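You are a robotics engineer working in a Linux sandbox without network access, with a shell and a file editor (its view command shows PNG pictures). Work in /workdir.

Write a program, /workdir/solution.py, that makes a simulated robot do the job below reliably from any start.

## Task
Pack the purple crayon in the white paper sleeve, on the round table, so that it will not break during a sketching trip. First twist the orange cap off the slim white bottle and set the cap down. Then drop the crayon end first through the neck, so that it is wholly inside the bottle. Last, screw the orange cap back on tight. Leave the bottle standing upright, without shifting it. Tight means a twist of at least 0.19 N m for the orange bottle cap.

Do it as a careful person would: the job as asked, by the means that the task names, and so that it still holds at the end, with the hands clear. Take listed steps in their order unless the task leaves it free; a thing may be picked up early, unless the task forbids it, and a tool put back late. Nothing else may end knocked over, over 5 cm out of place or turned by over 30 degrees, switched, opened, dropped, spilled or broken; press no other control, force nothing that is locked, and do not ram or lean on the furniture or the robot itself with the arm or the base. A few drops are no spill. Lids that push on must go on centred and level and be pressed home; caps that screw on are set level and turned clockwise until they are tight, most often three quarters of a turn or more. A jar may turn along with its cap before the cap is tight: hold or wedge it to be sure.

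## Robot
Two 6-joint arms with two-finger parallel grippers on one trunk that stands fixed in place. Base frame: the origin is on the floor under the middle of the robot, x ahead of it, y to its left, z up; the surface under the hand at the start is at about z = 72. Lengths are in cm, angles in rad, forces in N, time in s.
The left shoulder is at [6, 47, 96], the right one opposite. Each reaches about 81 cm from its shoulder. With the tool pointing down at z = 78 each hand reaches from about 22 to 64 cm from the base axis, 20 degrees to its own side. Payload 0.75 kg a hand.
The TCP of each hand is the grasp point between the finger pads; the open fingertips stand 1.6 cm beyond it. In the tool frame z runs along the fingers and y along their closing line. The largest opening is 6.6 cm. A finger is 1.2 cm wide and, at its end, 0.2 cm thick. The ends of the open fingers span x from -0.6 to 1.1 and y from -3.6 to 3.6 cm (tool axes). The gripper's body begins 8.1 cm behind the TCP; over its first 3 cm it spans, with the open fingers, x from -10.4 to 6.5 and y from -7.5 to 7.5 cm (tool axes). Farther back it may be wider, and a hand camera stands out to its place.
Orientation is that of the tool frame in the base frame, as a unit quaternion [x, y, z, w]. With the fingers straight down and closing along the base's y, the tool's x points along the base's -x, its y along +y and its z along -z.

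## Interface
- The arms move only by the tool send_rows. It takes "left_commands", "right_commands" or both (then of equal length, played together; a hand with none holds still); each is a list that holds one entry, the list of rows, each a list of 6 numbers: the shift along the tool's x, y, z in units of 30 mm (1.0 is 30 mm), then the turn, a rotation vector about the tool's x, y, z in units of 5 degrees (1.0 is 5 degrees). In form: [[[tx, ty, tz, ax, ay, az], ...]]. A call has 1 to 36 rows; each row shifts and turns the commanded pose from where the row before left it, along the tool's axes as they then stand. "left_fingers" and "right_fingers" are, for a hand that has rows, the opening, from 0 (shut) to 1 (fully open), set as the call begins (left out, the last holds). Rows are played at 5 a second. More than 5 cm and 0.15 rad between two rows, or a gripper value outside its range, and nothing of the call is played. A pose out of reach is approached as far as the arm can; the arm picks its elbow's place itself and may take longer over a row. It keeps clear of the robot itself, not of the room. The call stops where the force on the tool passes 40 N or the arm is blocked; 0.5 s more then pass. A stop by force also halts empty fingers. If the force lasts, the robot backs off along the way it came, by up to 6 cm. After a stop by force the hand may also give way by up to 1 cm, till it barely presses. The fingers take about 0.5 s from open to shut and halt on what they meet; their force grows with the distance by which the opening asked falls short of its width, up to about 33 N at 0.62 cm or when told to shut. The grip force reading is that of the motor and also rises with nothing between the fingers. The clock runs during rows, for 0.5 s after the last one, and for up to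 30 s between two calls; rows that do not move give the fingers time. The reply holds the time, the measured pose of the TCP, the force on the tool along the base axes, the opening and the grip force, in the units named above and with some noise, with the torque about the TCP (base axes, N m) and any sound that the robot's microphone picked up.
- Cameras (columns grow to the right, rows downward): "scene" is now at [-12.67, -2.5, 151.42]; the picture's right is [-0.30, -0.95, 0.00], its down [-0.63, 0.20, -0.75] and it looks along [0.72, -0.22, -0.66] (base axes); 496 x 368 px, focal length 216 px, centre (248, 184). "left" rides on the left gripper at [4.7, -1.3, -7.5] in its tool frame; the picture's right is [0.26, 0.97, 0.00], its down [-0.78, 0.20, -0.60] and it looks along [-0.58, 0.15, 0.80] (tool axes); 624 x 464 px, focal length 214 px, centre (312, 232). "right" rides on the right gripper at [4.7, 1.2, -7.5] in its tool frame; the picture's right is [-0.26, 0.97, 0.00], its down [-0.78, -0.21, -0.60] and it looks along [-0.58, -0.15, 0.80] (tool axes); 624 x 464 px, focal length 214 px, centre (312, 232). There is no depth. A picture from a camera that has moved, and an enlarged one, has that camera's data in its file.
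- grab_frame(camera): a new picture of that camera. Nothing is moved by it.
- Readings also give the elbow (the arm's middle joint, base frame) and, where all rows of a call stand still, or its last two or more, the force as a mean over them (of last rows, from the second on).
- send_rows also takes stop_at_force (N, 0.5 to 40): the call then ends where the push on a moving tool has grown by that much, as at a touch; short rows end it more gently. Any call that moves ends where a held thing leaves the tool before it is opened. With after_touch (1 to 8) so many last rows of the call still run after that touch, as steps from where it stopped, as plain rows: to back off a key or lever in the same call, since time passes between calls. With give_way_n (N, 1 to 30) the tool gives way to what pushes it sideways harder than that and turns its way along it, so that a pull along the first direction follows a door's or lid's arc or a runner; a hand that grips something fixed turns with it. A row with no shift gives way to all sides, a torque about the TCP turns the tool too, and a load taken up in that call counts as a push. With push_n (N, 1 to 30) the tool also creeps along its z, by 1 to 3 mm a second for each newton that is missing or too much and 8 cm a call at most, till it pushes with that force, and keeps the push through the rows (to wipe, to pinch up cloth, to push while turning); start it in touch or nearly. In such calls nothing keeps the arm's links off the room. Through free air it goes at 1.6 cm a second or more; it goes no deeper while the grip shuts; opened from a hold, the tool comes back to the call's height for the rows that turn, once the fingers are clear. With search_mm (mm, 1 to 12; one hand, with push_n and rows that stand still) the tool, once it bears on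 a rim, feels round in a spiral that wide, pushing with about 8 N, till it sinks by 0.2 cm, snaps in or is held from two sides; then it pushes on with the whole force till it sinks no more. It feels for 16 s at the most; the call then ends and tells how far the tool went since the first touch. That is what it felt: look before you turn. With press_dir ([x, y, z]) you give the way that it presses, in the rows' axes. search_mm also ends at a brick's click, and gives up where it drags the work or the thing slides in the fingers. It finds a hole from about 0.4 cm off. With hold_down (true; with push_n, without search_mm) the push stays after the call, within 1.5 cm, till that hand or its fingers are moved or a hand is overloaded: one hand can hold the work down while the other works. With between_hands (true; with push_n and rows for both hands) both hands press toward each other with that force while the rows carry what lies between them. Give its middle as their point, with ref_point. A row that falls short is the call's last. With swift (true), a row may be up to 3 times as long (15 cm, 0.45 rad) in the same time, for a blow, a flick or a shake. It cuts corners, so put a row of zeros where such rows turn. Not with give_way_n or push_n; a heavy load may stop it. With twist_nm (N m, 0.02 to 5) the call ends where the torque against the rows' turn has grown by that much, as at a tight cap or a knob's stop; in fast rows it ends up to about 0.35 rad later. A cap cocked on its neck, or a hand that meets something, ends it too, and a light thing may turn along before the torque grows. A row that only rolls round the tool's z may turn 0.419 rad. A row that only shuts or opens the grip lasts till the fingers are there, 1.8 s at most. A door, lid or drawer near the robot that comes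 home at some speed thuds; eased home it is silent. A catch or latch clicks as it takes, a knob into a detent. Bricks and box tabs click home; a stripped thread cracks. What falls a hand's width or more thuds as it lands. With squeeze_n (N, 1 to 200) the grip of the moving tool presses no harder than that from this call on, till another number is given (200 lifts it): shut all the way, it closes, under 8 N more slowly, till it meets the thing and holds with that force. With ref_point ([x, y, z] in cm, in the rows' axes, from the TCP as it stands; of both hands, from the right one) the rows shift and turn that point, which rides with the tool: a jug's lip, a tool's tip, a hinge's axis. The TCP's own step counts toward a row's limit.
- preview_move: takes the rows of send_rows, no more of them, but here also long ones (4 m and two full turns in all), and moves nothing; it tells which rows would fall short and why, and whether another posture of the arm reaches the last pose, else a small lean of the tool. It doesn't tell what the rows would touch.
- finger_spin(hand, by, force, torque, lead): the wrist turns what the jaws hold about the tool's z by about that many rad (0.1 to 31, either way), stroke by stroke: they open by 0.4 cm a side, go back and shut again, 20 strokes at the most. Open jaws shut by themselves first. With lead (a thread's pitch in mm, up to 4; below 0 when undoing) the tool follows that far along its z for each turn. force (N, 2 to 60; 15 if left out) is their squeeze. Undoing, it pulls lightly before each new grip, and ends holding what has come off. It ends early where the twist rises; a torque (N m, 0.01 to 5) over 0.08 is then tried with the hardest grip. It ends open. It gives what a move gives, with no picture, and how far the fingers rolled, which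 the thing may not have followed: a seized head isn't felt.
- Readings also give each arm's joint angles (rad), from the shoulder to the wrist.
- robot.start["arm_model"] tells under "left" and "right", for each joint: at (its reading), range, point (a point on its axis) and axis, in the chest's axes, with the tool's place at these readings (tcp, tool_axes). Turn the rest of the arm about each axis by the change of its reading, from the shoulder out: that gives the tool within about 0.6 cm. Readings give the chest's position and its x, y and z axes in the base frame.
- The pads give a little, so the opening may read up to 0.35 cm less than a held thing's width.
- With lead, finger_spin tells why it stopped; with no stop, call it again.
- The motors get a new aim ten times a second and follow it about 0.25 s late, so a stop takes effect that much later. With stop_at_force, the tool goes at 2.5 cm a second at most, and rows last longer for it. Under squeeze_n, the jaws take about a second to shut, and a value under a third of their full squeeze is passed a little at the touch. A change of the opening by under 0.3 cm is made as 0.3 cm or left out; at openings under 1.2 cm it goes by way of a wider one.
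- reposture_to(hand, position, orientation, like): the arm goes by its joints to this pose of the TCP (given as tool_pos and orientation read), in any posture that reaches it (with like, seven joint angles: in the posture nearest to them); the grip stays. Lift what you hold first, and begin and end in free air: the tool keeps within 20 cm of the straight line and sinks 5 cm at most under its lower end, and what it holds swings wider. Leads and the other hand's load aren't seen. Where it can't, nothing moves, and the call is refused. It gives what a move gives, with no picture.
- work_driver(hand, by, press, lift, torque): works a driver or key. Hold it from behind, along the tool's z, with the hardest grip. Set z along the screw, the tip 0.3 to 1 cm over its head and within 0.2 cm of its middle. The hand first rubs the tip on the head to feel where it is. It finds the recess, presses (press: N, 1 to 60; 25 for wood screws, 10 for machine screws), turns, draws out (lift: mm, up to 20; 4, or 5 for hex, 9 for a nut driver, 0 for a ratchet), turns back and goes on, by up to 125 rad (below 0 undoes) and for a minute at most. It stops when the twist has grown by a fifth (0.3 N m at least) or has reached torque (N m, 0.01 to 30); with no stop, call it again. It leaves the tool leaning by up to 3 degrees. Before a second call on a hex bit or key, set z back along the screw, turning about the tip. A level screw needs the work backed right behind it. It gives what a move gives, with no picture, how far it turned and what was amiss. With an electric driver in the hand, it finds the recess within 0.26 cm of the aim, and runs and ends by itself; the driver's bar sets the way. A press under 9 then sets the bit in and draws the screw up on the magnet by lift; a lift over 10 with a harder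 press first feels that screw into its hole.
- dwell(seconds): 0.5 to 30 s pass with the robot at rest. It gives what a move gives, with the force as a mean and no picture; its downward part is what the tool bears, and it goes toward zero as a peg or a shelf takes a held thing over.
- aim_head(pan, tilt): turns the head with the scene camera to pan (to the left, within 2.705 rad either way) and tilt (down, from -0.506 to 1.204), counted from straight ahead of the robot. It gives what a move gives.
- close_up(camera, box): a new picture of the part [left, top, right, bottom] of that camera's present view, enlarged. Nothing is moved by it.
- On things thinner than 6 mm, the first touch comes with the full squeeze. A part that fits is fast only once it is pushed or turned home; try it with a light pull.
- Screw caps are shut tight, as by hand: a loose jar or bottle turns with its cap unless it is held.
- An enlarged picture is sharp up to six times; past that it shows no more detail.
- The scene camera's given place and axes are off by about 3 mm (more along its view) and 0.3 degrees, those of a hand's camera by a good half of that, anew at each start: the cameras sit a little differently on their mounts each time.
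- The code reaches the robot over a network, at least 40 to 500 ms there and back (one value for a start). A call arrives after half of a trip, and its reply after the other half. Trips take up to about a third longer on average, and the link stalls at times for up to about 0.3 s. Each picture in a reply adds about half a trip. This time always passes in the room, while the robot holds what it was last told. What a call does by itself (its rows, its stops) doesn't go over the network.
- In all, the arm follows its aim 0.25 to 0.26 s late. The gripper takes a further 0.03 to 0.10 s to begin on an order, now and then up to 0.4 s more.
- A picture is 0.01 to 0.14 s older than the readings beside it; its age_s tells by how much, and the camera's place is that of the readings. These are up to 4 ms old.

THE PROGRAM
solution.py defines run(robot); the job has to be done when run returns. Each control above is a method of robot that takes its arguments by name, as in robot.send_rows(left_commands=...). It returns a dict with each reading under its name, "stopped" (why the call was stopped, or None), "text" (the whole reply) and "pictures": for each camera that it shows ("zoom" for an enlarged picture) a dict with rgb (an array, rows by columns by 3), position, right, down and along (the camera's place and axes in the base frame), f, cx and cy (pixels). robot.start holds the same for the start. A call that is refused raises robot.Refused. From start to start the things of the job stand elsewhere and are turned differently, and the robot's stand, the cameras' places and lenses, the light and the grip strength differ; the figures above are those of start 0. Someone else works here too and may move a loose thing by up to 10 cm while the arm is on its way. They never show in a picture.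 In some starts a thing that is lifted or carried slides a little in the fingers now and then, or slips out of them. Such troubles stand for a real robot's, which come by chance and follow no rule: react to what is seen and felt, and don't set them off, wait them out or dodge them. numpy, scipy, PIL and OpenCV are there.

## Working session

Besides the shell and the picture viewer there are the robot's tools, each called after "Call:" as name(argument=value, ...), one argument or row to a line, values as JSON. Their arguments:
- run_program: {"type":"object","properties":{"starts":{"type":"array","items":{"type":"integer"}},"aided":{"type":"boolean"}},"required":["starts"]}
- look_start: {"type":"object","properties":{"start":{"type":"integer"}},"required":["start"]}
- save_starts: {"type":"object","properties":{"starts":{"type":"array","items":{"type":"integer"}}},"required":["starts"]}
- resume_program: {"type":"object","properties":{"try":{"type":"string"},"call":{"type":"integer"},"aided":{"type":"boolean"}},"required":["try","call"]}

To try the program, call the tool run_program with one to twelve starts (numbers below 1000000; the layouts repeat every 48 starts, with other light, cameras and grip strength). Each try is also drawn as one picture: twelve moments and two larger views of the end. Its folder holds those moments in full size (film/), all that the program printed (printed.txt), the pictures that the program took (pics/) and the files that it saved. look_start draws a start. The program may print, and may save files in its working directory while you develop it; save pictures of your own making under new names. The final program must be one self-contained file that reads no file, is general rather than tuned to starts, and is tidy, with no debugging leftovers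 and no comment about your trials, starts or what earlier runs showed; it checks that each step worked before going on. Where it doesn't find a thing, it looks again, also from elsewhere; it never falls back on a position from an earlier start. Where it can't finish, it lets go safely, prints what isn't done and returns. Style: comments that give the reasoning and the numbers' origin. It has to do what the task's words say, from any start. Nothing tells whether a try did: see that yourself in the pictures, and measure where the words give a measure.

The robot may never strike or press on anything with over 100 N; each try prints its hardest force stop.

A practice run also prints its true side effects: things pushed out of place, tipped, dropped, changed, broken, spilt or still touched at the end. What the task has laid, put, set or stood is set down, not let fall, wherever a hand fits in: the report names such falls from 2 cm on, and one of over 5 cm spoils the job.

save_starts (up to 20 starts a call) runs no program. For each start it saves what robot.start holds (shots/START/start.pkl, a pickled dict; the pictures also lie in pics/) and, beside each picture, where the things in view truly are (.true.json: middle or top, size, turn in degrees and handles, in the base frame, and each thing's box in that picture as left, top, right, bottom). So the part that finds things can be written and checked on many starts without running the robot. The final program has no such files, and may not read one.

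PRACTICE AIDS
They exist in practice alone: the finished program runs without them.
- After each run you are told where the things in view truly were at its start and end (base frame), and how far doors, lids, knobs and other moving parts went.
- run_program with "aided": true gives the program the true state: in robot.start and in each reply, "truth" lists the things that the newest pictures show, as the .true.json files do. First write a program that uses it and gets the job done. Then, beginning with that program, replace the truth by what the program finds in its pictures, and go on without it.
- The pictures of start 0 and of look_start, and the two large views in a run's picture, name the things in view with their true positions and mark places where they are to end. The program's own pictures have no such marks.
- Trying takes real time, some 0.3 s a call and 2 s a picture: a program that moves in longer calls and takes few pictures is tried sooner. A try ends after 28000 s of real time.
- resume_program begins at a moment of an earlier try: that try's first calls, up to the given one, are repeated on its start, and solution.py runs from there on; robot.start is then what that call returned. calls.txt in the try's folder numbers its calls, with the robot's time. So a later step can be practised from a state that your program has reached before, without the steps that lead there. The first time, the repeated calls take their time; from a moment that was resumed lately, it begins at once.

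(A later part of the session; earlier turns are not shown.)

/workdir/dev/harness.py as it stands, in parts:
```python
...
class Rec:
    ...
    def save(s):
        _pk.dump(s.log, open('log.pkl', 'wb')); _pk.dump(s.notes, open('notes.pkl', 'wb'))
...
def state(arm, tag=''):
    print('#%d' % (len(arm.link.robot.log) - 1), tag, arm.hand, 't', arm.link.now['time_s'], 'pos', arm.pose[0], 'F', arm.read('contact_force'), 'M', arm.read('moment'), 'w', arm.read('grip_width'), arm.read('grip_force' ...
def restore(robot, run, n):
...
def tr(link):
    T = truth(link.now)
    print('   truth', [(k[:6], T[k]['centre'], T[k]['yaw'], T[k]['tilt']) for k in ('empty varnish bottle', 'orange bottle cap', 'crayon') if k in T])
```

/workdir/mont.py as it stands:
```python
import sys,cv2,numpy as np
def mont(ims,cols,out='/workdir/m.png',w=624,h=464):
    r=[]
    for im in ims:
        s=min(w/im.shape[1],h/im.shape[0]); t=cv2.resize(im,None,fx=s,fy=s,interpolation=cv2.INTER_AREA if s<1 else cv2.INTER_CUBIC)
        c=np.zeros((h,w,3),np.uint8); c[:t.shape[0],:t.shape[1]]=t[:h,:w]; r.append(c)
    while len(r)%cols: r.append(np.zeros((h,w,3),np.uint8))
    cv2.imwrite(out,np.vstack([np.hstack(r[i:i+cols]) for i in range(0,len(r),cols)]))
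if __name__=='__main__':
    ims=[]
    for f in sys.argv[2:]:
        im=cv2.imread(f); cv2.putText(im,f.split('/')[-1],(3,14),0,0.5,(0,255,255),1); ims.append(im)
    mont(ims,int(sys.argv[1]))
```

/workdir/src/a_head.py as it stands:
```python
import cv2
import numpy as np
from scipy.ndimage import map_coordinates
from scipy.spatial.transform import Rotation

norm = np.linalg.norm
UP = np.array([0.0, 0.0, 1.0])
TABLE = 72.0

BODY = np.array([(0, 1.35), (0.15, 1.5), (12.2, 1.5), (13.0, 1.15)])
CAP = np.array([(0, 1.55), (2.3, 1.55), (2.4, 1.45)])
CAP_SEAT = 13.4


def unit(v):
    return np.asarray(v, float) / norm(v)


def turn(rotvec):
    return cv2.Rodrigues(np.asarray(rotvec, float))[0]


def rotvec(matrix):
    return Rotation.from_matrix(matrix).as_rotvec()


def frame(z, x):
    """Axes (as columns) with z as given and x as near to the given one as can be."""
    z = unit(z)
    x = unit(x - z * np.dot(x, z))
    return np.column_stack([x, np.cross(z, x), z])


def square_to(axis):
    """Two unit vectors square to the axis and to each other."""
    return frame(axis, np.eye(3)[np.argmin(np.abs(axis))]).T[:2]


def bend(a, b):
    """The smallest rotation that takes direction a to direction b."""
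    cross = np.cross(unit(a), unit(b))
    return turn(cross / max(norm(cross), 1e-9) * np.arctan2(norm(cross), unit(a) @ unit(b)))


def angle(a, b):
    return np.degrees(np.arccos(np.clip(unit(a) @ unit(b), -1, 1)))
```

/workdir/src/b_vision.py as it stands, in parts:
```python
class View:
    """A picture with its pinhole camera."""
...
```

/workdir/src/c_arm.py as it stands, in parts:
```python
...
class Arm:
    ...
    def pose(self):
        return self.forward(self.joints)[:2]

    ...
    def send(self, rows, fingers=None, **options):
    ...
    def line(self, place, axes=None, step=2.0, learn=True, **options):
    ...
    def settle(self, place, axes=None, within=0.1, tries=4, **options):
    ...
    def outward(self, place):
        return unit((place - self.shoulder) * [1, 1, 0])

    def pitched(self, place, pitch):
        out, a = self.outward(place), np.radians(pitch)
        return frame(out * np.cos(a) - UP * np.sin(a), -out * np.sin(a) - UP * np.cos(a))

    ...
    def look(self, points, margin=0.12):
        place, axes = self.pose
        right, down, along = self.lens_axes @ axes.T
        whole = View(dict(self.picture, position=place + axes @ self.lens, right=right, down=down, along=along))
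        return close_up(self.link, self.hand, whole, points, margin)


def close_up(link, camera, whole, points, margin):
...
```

```bash
cd /workdir; cut -c1-300 runs/006_start13/printed.txt | grep -v "^left_\|^right_" | head -50; cd runs/006_start13/pics; python3 ../../../mont.py 4 $(ls *.png | tail -14)
```

```text
#30 0 right t 54.3 pos [ 41.49 -11.06  86.96] F [-0.2, -1.1, -0.9] M [0.03, 0.13, -0.02] w 6.6 0.1 q [0.782, 0.621, 0.0, 1.288, 0.024, 1.237, -0.023]
  #31 preview_move None ['every row is in reach']
every row is in reach
  #32 preview_move None ['every row is in reach']
every row is in reach
#33 back right t 58.4 pos [ 41.56 -10.98  87.03] F [-4.4, -6.7, -4.5] M [0.21, -0.03, -0.05] w 4.5 0.0 q [0.784, 0.621, 0.0, 1.286, 0.024, 1.234, 2.803]
   truth [('empty ', [41.5, -10.9, 79.7], -142.0, 0), ('orange', [41.5, -10.9, 86.8], -142.0, 0), ('crayon', [48.8, 3.0, 72.4], -17.0, 0)]
#35 grip right t 61.3 pos [ 41.58 -10.96  87.07] F [1.4, 0.1, 0.1] M [-0.09, 0.19, -0.01] w 2.93 33.1 q [0.784, 0.621, 0.0, 1.285, 0.023, 1.234, 2.803]
#36 turn right t 62.8 pos [ 41.57 -10.94  87.08] F [-3.4, -2.7, 0.1] M [0.09, -0.08, -0.4] w 2.93 33.2 q [0.784, 0.621, 0.0, 1.285, 0.024, 1.234, 2.731]
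#37 turn right t 64.3 pos [ 41.56 -10.94  87.09] F [2.2, 3.5, -0.1] M [-0.11, 0.02, -0.34] w 2.93 32.9 q [0.784, 0.621, 0.0, 1.285, 0.024, 1.234, 2.625]
#38 turn right t 65.8 pos [ 41.55 -10.93  87.1 ] F [3.5, 4.5, -0.4] M [-0.14, 0.08, -0.25] w 2.93 33.7 q [0.784, 0.621, 0.0, 1.285, 0.026, 1.234, 2.52]
#39 turn right t 67.3 pos [ 41.53 -10.93  87.11] F [0.2, 0.2, 0.3] M [0.11, -0.15, -0.06] w 2.93 33.4 q [0.784, 0.621, 0.0, 1.285, 0.026, 1.236, 2.302]
#40 turn right t 69.0 pos [ 41.5  -10.91  87.14] F [-7.0, -7.8, -0.3] M [0.24, -0.18, -0.08] w 2.93 32.8 q [0.784, 0.621, 0.0, 1.285, 0.026, 1.237, 1.803]
#41 turn right t 70.9 pos [ 41.53 -10.96  87.17] F [-3.2, -3.3, -1.2] M [0.12, -0.1, -0.08] w 2.93 32.8 q [0.784, 0.62, 0.0, 1.285, 0.024, 1.239, 1.011]
   truth [('empty ', [41.7, -10.7, 79.7], -141.0, 1), ('orange', [41.6, -10.8, 86.9], -40.0, 1), ('crayon', [48.8, 3.0, 72.4], -17.0, 0)]
#43 turn right t 73.4 pos [ 41.61 -11.08  87.18] F [-4.8, -5.6, -0.5] M [-0.04, -0.31, 0.0] w 2.93 32.9 q [0.782, 0.62, 0.0, 1.283, 0.023, 1.243, 0.206]
   truth [('empty ', [41.8, -10.7, 79.6], -141.0, 1), ('orange', [41.7, -10.7, 86.9], 6.0, 1), ('crayon', [48.8, 3.0, 72.4], -17.0, 0)]
#45 turn right t 76.0 pos [ 41.73 -11.14  87.21] F [2.4, 1.5, 0.4] M [-0.35, 0.06, -0.05] w 2.93 32.5 q [0.78, 0.62, 0.0, 1.283, 0.019, 1.241, -0.798]
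   truth [('empty ', [41.7, -10.7, 79.6], -141.0, 0), ('orange', [41.7, -10.7, 86.9], 64.0, 0), ('crayon', [48.8, 3.0, 72.4], -17.0, 0)]
#47 turn right t 78.8 pos [ 41.73 -11.13  87.25] F [-5.0, -7.8, -3.7] M [0.36, -0.26, -0.12] w 2.93 32.6 q [0.78, 0.62, 0.0, 1.281, 0.019, 1.241, -1.789]
   truth [('empty ', [41.6, -10.8, 79.6], -141.0, 0), ('orange', [41.5, -10.8, 87.0], 121.0, 0), ('crayon', [48.8, 3.0, 72.4], -17.0, 0)]
#49 turn right t 81.4 pos [ 41.68 -11.    87.29] F [6.4, 5.5, 0.1] M [0.06, -0.1, -0.01] w 2.92 33.1 q [0.782, 0.62, 0.0, 1.281, 0.023, 1.239, -2.793]
   truth [('empty ', [41.5, -10.8, 79.6], -141.0, 1), ('orange', [41.4, -10.8, 87.0], -180.0, 0), ('crayon', [48.8, 3.0, 72.4], -17.0, 0)]
#50  left t 81.4 pos [ 40.62 -11.75  79.47] F [-0.4, 2.3, -0.3] M [0.0, 0.07, 0.04] w 2.7 33.0 q [1.047, 1.049, 0.0, 1.382, 0.049, -0.677, -0.037]
   truth [('empty ', [41.5, -10.9, 79.6], -141.0, 1), ('orange', [41.4, -10.8, 87.0], -180.0, 1), ('crayon', [48.8, 3.0, 72.4], -17.0, 0)]
#53 back right t 89.2 pos [ 41.53 -10.94  87.33] F [1.8, 1.2, -0.2] M [-0.18, 0.07, 0.11] w 4.52 0.1 q [0.784, 0.618, 0.0, 1.283, 0.026, 1.241, 2.789]
   truth [('empty ', [41.5, -10.9, 79.7], -141.0, 1), ('orange', [41.4, -10.9, 87.1], -180.0, 1), ('crayon', [48.8, 3.0, 72.4], -17.0, 0)]
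#55 grip right t 92.1 pos [ 41.53 -10.93  87.34] F [4.9, 2.9, 0.2] M [-0.1, 0.26, -0.03] w 2.96 32.6 q [0.784, 0.618, 0.0, 1.283, 0.024, 1.241, 2.796]
#56 turn right t 93.6 pos [ 41.53 -10.92  87.35] F [-3.1, -3.6, 0.3] M [0.18, -0.15, -0.03] w 2.96 32.9 q [0.784, 0.618, 0.0, 1.283, 0.024, 1.241, 2.7]
#57 turn right t 95.1 pos [ 41.54 -10.91  87.37] F [-2.7, -3.3, -0.2] M [0.03, -0.04, -0.03] w 2.96 33.2 q [0.784, 0.618, 0.0, 1.283, 0.024, 1.241, 2.602]
#58 turn right t 96.6 pos [ 41.55 -10.9   87.38] F [1.0, -0.3, 1.1] M [0.08, -0.04, -0.04] w 2.96 32.8 q [0.784, 0.618, 0.0, 1.281, 0.024, 1.241, 2.499]
#59 turn right t 98.1 pos [ 41.53 -10.93  87.38] F [-1.5, -2.9, -0.3] M [0.04, 0.01, -0.07] w 2.96 32.8 q [0.784, 0.618, 0.0, 1.281, 0.024, 1.243, 2.302]
#60 turn right t 99.8 pos [ 41.48 -10.94  87.4 ] F [-6.7, -7.0, -2.4] M [0.33, -0.17, -0.02] w 2.96 33.1 q [0.784, 0.618, 0.0, 1.281, 0.026, 1.246, 1.796]
#61 turn right t 101.7 pos [ 41.58 -10.93  87.42] F [-0.5, -1.2, -1.1] M [0.18, -0.12, -0.07] w 2.96 32.9 q [0.784, 0.618, 0.0, 1.281, 0.024, 1.243, 1.002]
   truth [('empty ', [41.7, -10.8, 79.7], -141.0, 1), ('orange', [41.7, -10.7, 87.2], -80.0, 1), ('crayon', [48.8, 3.0, 72.4], -17.0, 0)]
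#63 turn right t 104.2 pos [ 41.54 -11.02  87.41] F [-3.9, -5.9, 0.8] M [0.22, -0.21, -0.04] w 2.96 32.5 q [0.784, 0.616, 0.0, 1.281, 0.023, 1.248, 0.199]
   truth [('empty ', [41.7, -10.8, 79.7], -141.0, 1), ('orange', [41.6, -10.7, 87.2], -34.0, 1), ('crayon', [48.8, 3.0, 72.4], -17.0, 0)]
#65 turn right t 106.9 pos [ 41.57 -11.07  87.43] F [-4.1, -4.4, -1.0] M [0.27, -0.26, -0.03] w 2.96 32.9 q [0.782, 0.616, 0.0, 1.279, 0.021, 1.25, -0.799]
   truth [('empty ', [41.7, -10.8, 79.7], -141.0, 2), ('orange', [41.5, -10.7, 87.2], 24.0, 1), ('crayon', [48.8, 3.0, 72.4], -17.0, 0)]
#67 turn right t 109.6 pos [ 41.53 -11.08  87.39] F [5.1, 5.4, 0.2] M [-0.24, 0.1, 0.01] w 2.96 32.7 q [0.782, 0.616, 0.0, 1.283, 0.021, 1.248, -1.798]
   truth [('empty ', [41.5, -10.9, 79.7], -142.0, 2), ('orange', [41.3, -10.7, 87.2], 81.0, 1), ('crayon', [48.8, 3.0, 72.4], -17.0, 0)]
#69 turn right t 112.3 pos [ 41.46 -10.99  87.52] F [-8.3, -6.4, -2.7] M [0.35, -0.17, -0.07] w 2.95 33.1 q [0.784, 0.616, 0.0, 1.279, 0.026, 1.251, -2.801]
   truth [('empty ', [41.5, -11.0, 79.7], -142.0, 2), ('orange', [41.3, -10.8, 87.3], 138.0, 0), ('crayon', [48.8, 3.0, 72.4], -17.0, 0)]
#70  left t 112.3 pos [ 40.53 -11.86  79.6 ] F [-0.1, 0.3, -1.1] M [0.05, 0.05, 0.09] w 2.7 32.7 q [1.049, 1.047, 0.0, 1.381, 0.047, -0.679, -0.038]
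   truth [('empty ', [41.5, -11.0, 79.8], -142.0, 2), ('orange', [41.3, -10.8, 87.1], 136.0, 2), ('crayon', [48.8, 3.0, 72.4], -17.0, 0)]
```

View /workdir/m.png

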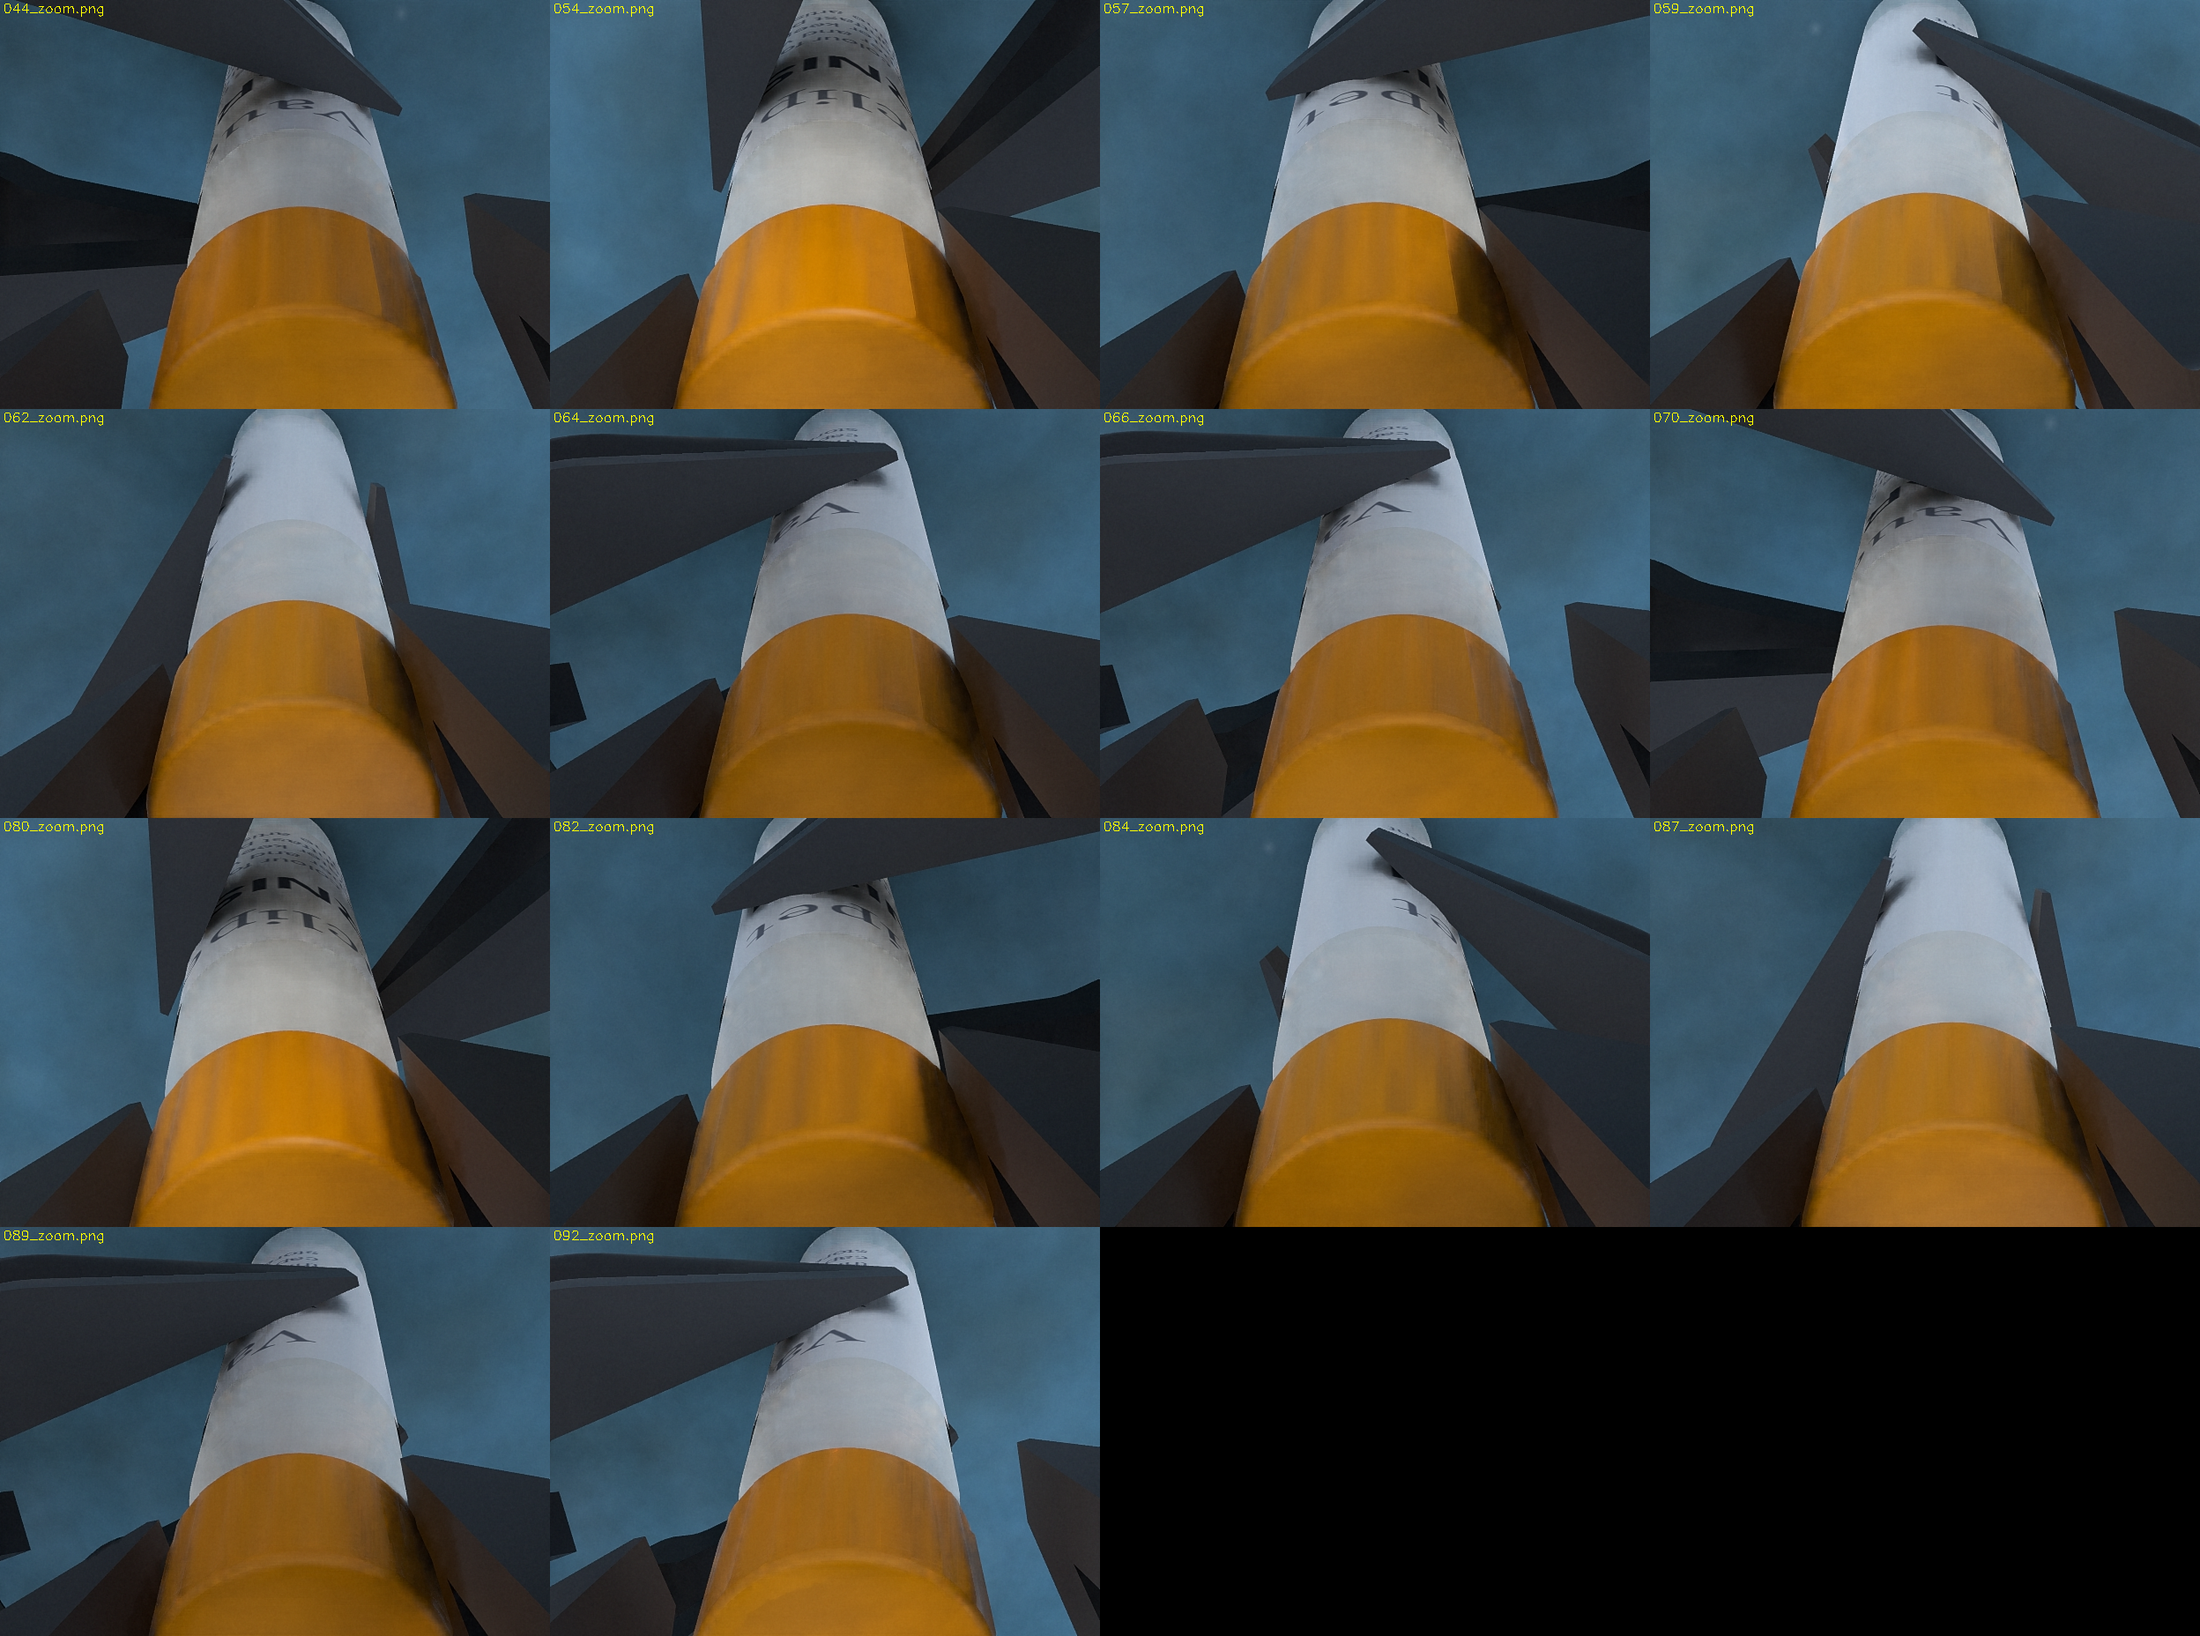

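```bash
cd /workdir; tail -5 runs/006_start13/calls.txt; cat > dev/e5.py <<'E'

def run(robot):
    robot=Rec(robot)
    try:
        link,L,R=restore(robot,'006_start13',69)
        scene=View(robot.start['pictures']['scene'])
        b=np.array([41.5,-10.8,72]); lb=np.array([40.5,-11.8,71.6])
        p,Rr=R.pose
        for dz in (0.5,1.2,2.5):
            R.line(p+dz*UP,Rr,step=0.4,learn=False); state(R,'lift'); state(L); R.look([b,b+19*UP],0.05); tr(link)
        R.line(p+5*UP,R.pitched(b,90)); R.look([b,b+15*UP],0.05)
        spot=b+[-3,-13,0]
        R.line(spot+20*UP,R.pitched(spot,90)); R.look([b,b+15*UP],0.05)
        L.look([lb+12*UP,lb+15*UP],0.1)
        close_up(link,'scene',scene,[b,b+[0,0,15]],0.0)
        R.settle(spot+3.5*UP,within=0.2); R.look([R.pose[0]-UP],0.3); tr(link)
        for z in (2.5,2.0,1.7,1.4,1.1):
            R.line(spot+z*UP,step=0.3,learn=False); state(R,'down'); R.look([R.pose[0]-UP],0.3); tr(link)
        R.send([[0.]*6]*4,fingers=5); R.look([R.pose[0]-UP],0.3); tr(link)
        R.line(spot+22*UP)
        R.line(b+R.outward(b)*4.7+20*UP,R.pitched(b,90)); R.look([b,b+15*UP],0.1)
        R.line(b+R.outward(b)*-3+20*UP,R.pitched(b,60)); R.look([b+11*UP,b+15*UP],0.1)
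        R.line(b+R.outward(b)*-6+21*UP,R.pitched(b,20)); R.look([b+11*UP,b+15*UP],0.1)
    finally: robot.save()
E
cat src/a_head.py src/b_vision.py src/c_arm.py dev/harness.py dev/e5.py > solution.py
```

```text
68 110.0 s close_up
69 112.3 s send_rows
70 112.7 s close_up
71 114.7 s send_rows
72 115.0 s close_up
```

Call:
resume_program(
  try="006_start13",
  call=69,
  aided=true,
)

```text
start 13: the program ran to its end; ended at 176 s after 36 calls; force stops 0; side effects: varnish bottle is still touched; picture: runs/007_start13/film.png
truly, at the start (base frame, cm): empty varnish bottle middle [41.5, -10.8, 79.5], turned -142.0 degrees; crayon middle [48.8, 3.0, 72.4], turned -17.0 degrees; orange bottle cap middle [41.5, -10.8, 86.6], turned -142.0 degrees
truly, at the end (base frame, cm): empty varnish bottle middle [41.5, -11.0, 79.8], turned -142.0 degrees; crayon middle [48.8, 3.0, 72.4], turned -17.0 degrees; orange bottle cap middle [39.1, -23.3, 73.2], turned -40.0 degrees; narrow white paintbrush middle [65.7, 7.6, 79.2], turned -157.0 degrees; dark putty eraser middle [72.5, -6.4, 72.9]; red brush pot middle [66.7, 9.0, 77.0], turned -135.0 degrees; wide white paintbrush middle [68.7, 7.6, 79.3], turned -138.0 degrees; black round paintbrush middle [70.6, 4.9, 84.4], turned -153.0 degrees; fine round paintbrush middle [70.8, 6.0, 83.2], turned -130.0 degrees; white bottle cap middle [33.5, -43.6, 73.1], turned -135.0 degrees; linseed oil bottle middle [76.3, -16.3, 79.1], turned -170.0 degrees; capped round paintbrush middle [71.9, 6.4, 85.7], turned -147.0 degrees; orange round paintbrush middle [72.1, 8.5, 84.0], turned -142.0 degrees; small dark flat paintbrush middle [70.0, 12.4, 81.7], turned -114.0 degrees; medium flat paintbrush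 middle [70.7, 11.4, 82.1], turned -99.0 degrees; dark flat paintbrush middle [70.5, 13.2, 83.5], turned -115.0 degrees
], -142.0, 1), ('orange', [41.4, -10.8, 87.8], 137.0, 0), ('crayon', [48.8, 3.0, 72.4], -17.0, 0)]
#74 lift right t 120.6 pos [ 41.62 -10.89  89.31] F [3.5, 3.5, -1.7] M [-0.16, -0.02, 0.02] w 2.94 33.1 q [0.782, 0.606, 0.0, 1.234, 0.026, 1.311, -2.798]
#74  left t 120.6 pos [ 40.58 -11.86  79.63] F [0.3, -0.1, -0.6] M [-0.01, 0.0, 0.01] w 2.7 33.1 q [1.049, 1.047, 0.0, 1.379, 0.047, -0.679, -0.038]
   truth [('empty ', [41.5, -10.9, 79.8], -142.0, 1), ('orange', [41.4, -10.7, 89.1], 137.0, 1), ('crayon', [48.8, 3.0, 72.4], -17.0, 0)]
    settle right [ 0.22  0.28 -0.33] [-0.17  0.16  0.06]
    settle right [-0.08  0.07 -0.35] [0.11 0.18 0.05]
    settle right [0.05 0.08 0.21] [ 0.09 -0.2  -0.31]
    settle right [ 0.04 -0.02  0.08] [ 0.14  0.15 -0.16]
   truth [('empty ', [41.5, -11.0, 79.8], -142.0, 1), ('orange', [38.8, -23.3, 75.3], -40.0, 5), ('crayon', [48.8, 3.0, 72.4], -17.0, 0)]
#87 down right t 146.3 pos [ 38.67 -23.73  74.49] F [-2.8, -1.3, -1.8] M [0.15, -0.12, -0.07] w 2.92 32.8 q [0.616, 0.574, 0.0, 1.897, 0.009, 0.661, -0.009]
   truth [('empty ', [41.5, -11.0, 79.8], -142.0, 1), ('orange', [38.9, -23.2, 74.2], -40.0, 5), ('crayon', [48.8, 3.0, 72.4], -17.0, 0)]
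#89 down right t 149.0 pos [ 38.44 -23.87  73.88] F [-8.4, -5.8, -1.5] M [0.26, -0.28, -0.06] w 2.92 33.1 q [0.618, 0.586, 0.0, 1.902, 0.007, 0.649, -0.007]
   truth [('empty ', [41.5, -11.0, 79.8], -142.0, 1), ('orange', [38.7, -23.4, 73.6], -40.0, 4), ('crayon', [48.8, 3.0, 72.4], -17.0, 0)]
#91 down right t 151.4 pos [ 38.68 -23.7   73.75] F [0.5, -0.5, 1.2] M [0.0, 0.2, -0.04] w 2.92 32.6 q [0.618, 0.595, 0.0, 1.89, 0.005, 0.651, -0.005]
   truth [('empty ', [41.5, -11.0, 79.8], -142.0, 1), ('orange', [38.9, -23.2, 73.5], -40.0, 4), ('crayon', [48.8, 3.0, 72.4], -17.0, 0)]
#93 down right t 154.1 pos [ 38.7  -23.71  73.73] F [4.6, 4.3, 9.0] M [-0.1, 0.65, 0.01] w 2.92 33.4 q [0.618, 0.595, 0.0, 1.892, 0.005, 0.648, -0.007]
   truth [('empty ', [41.5, -11.0, 79.8], -142.0, 1), ('orange', [38.9, -23.2, 73.5], -40.0, 4), ('crayon', [48.8, 3.0, 72.4], -17.0, 0)]
#95 down right t 157.0 pos [ 38.7  -23.7   73.74] F [-5.6, -4.5, 10.7] M [0.08, 0.39, 0.1] w 2.92 32.5 q [0.618, 0.593, 0.0, 1.897, 0.005, 0.641, -0.016]
   truth [('empty ', [41.5, -11.0, 79.8], -142.0, 1), ('orange', [38.9, -23.2, 73.5], -40.0, 5), ('crayon', [48.8, 3.0, 72.4], -17.0, 0)]
   truth [('empty ', [41.5, -11.0, 79.8], -142.0, 1), ('orange', [39.1, -23.3, 73.2], -40.0, 0), ('crayon', [48.8, 3.0, 72.4], -17.0, 0)]
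```

```bash
cd /workdir && ls && ls runs runs/007_start13 runs/007_start13/pics && cat runs/007_start13/printed.txt | head -80 && wc -l src/*.py dev/*.py
```

```text
dev
lay.py
m.png
mont.py
pics
runs
shots
solution.py
src
start0
runs:
003_start13
004_start13
005_start13
006_start13
007_start13

runs/007_start13:
calls.txt
film
film.png
log.pkl
notes.pkl
pics
printed.txt
solution.py

runs/007_start13/pics:
092_zoom.json
092_zoom.png
094_zoom.json
094_zoom.png
097_zoom.json
097_zoom.png
100_zoom.json
100_zoom.png
102_zoom.json
102_zoom.png
103_zoom.json
103_zoom.png
104_zoom.json
104_zoom.png
110_zoom.json
110_zoom.png
113_zoom.json
113_zoom.png
115_zoom.json
115_zoom.png
117_zoom.json
117_zoom.png
120_zoom.json
120_zoom.png
122_zoom.json
122_zoom.png
124_zoom.json
124_zoom.png
128_zoom.json
128_zoom.png
130_zoom.json
130_zoom.png
133_zoom.json
133_zoom.png
#70 lift right t 114.4 pos [ 41.62 -10.97  87.74] F [2.7, 3.3, 1.5] M [-0.08, 0.26, -0.07] w 2.95 32.8 q [0.782, 0.616, 0.0, 1.272, 0.024, 1.255, -2.801]
#70  left t 114.4 pos [ 40.57 -11.85  79.63] F [0.1, -0.9, -1.2] M [-0.05, 0.02, 0.01] w 2.7 32.9 q [1.049, 1.047, 0.0, 1.381, 0.047, -0.679, -0.038]
   truth [('empty ', [41.5, -10.9, 79.8], -142.0, 1), ('orange', [41.4, -10.8, 87.5], 137.0, 0), ('crayon', [48.8, 3.0, 72.4], -17.0, 0)]
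#72 lift right t 117.3 pos [ 41.53 -10.99  88.04] F [-4.8, -6.0, -3.5] M [0.3, -0.22, -0.06] w 2.95 33.3 q [0.782, 0.614, 0.0, 1.265, 0.026, 1.271, -2.798]
#72  left t 117.3 pos [ 40.58 -11.86  79.63] F [-0.4, -0.3, -0.6] M [0.01, 0.03, 0.04] w 2.7 32.9 q [1.049, 1.047, 0.0, 1.379, 0.047, -0.679, -0.038]
   truth [('empty ', [41.5, -10.9, 79.8], -142.0, 1), ('orange', [41.4, -10.8, 87.8], 137.0, 0), ('crayon', [48.8, 3.0, 72.4], -17.0, 0)]
#74 lift right t 120.6 pos [ 41.62 -10.89  89.31] F [3.5, 3.5, -1.7] M [-0.16, -0.02, 0.02] w 2.94 33.1 q [0.782, 0.606, 0.0, 1.234, 0.026, 1.311, -2.798]
#74  left t 120.6 pos [ 40.58 -11.86  79.63] F [0.3, -0.1, -0.6] M [-0.01, 0.0, 0.01] w 2.7 33.1 q [1.049, 1.047, 0.0, 1.379, 0.047, -0.679, -0.038]
   truth [('empty ', [41.5, -10.9, 79.8], -142.0, 1), ('orange', [41.4, -10.7, 89.1], 137.0, 1), ('crayon', [48.8, 3.0, 72.4], -17.0, 0)]
    settle right [ 0.22  0.28 -0.33] [-0.17  0.16  0.06]
    settle right [-0.08  0.07 -0.35] [0.11 0.18 0.05]
    settle right [0.05 0.08 0.21] [ 0.09 -0.2  -0.31]
    settle right [ 0.04 -0.02  0.08] [ 0.14  0.15 -0.16]
   truth [('empty ', [41.5, -11.0, 79.8], -142.0, 1), ('orange', [38.8, -23.3, 75.3], -40.0, 5), ('crayon', [48.8, 3.0, 72.4], -17.0, 0)]
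#87 down right t 146.3 pos [ 38.67 -23.73  74.49] F [-2.8, -1.3, -1.8] M [0.15, -0.12, -0.07] w 2.92 32.8 q [0.616, 0.574, 0.0, 1.897, 0.009, 0.661, -0.009]
   truth [('empty ', [41.5, -11.0, 79.8], -142.0, 1), ('orange', [38.9, -23.2, 74.2], -40.0, 5), ('crayon', [48.8, 3.0, 72.4], -17.0, 0)]
#89 down right t 149.0 pos [ 38.44 -23.87  73.88] F [-8.4, -5.8, -1.5] M [0.26, -0.28, -0.06] w 2.92 33.1 q [0.618, 0.586, 0.0, 1.902, 0.007, 0.649, -0.007]
   truth [('empty ', [41.5, -11.0, 79.8], -142.0, 1), ('orange', [38.7, -23.4, 73.6], -40.0, 4), ('crayon', [48.8, 3.0, 72.4], -17.0, 0)]
#91 down right t 151.4 pos [ 38.68 -23.7   73.75] F [0.5, -0.5, 1.2] M [0.0, 0.2, -0.04] w 2.92 32.6 q [0.618, 0.595, 0.0, 1.89, 0.005, 0.651, -0.005]
   truth [('empty ', [41.5, -11.0, 79.8], -142.0, 1), ('orange', [38.9, -23.2, 73.5], -40.0, 4), ('crayon', [48.8, 3.0, 72.4], -17.0, 0)]
#93 down right t 154.1 pos [ 38.7  -23.71  73.73] F [4.6, 4.3, 9.0] M [-0.1, 0.65, 0.01] w 2.92 33.4 q [0.618, 0.595, 0.0, 1.892, 0.005, 0.648, -0.007]
   truth [('empty ', [41.5, -11.0, 79.8], -142.0, 1), ('orange', [38.9, -23.2, 73.5], -40.0, 4), ('crayon', [48.8, 3.0, 72.4], -17.0, 0)]
#95 down right t 157.0 pos [ 38.7  -23.7   73.74] F [-5.6, -4.5, 10.7] M [0.08, 0.39, 0.1] w 2.92 32.5 q [0.618, 0.593, 0.0, 1.897, 0.005, 0.641, -0.016]
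   truth [('empty ', [41.5, -11.0, 79.8], -142.0, 1), ('orange', [38.9, -23.2, 73.5], -40.0, 5), ('crayon', [48.8, 3.0, 72.4], -17.0, 0)]
   truth [('empty ', [41.5, -11.0, 79.8], -142.0, 1), ('orange', [39.1, -23.3, 73.2], -40.0, 0), ('crayon', [48.8, 3.0, 72.4], -17.0, 0)]
   46 src/a_head.py
  137 src/b_vision.py
  199 src/c_arm.py
   22 dev/an1.py
   12 dev/an2.py
   20 dev/an3.py
   10 dev/an4.py
   13 dev/an5.py
   53 dev/base.py
   24 dev/e1.py
   26 dev/e2.py
   36 dev/e3.py
   23 dev/e4.py
   24 dev/e5.py
    8 dev/edges.py
   39 dev/harness.py
   30 dev/kin.py
   17 dev/vis.py
  739 total
```

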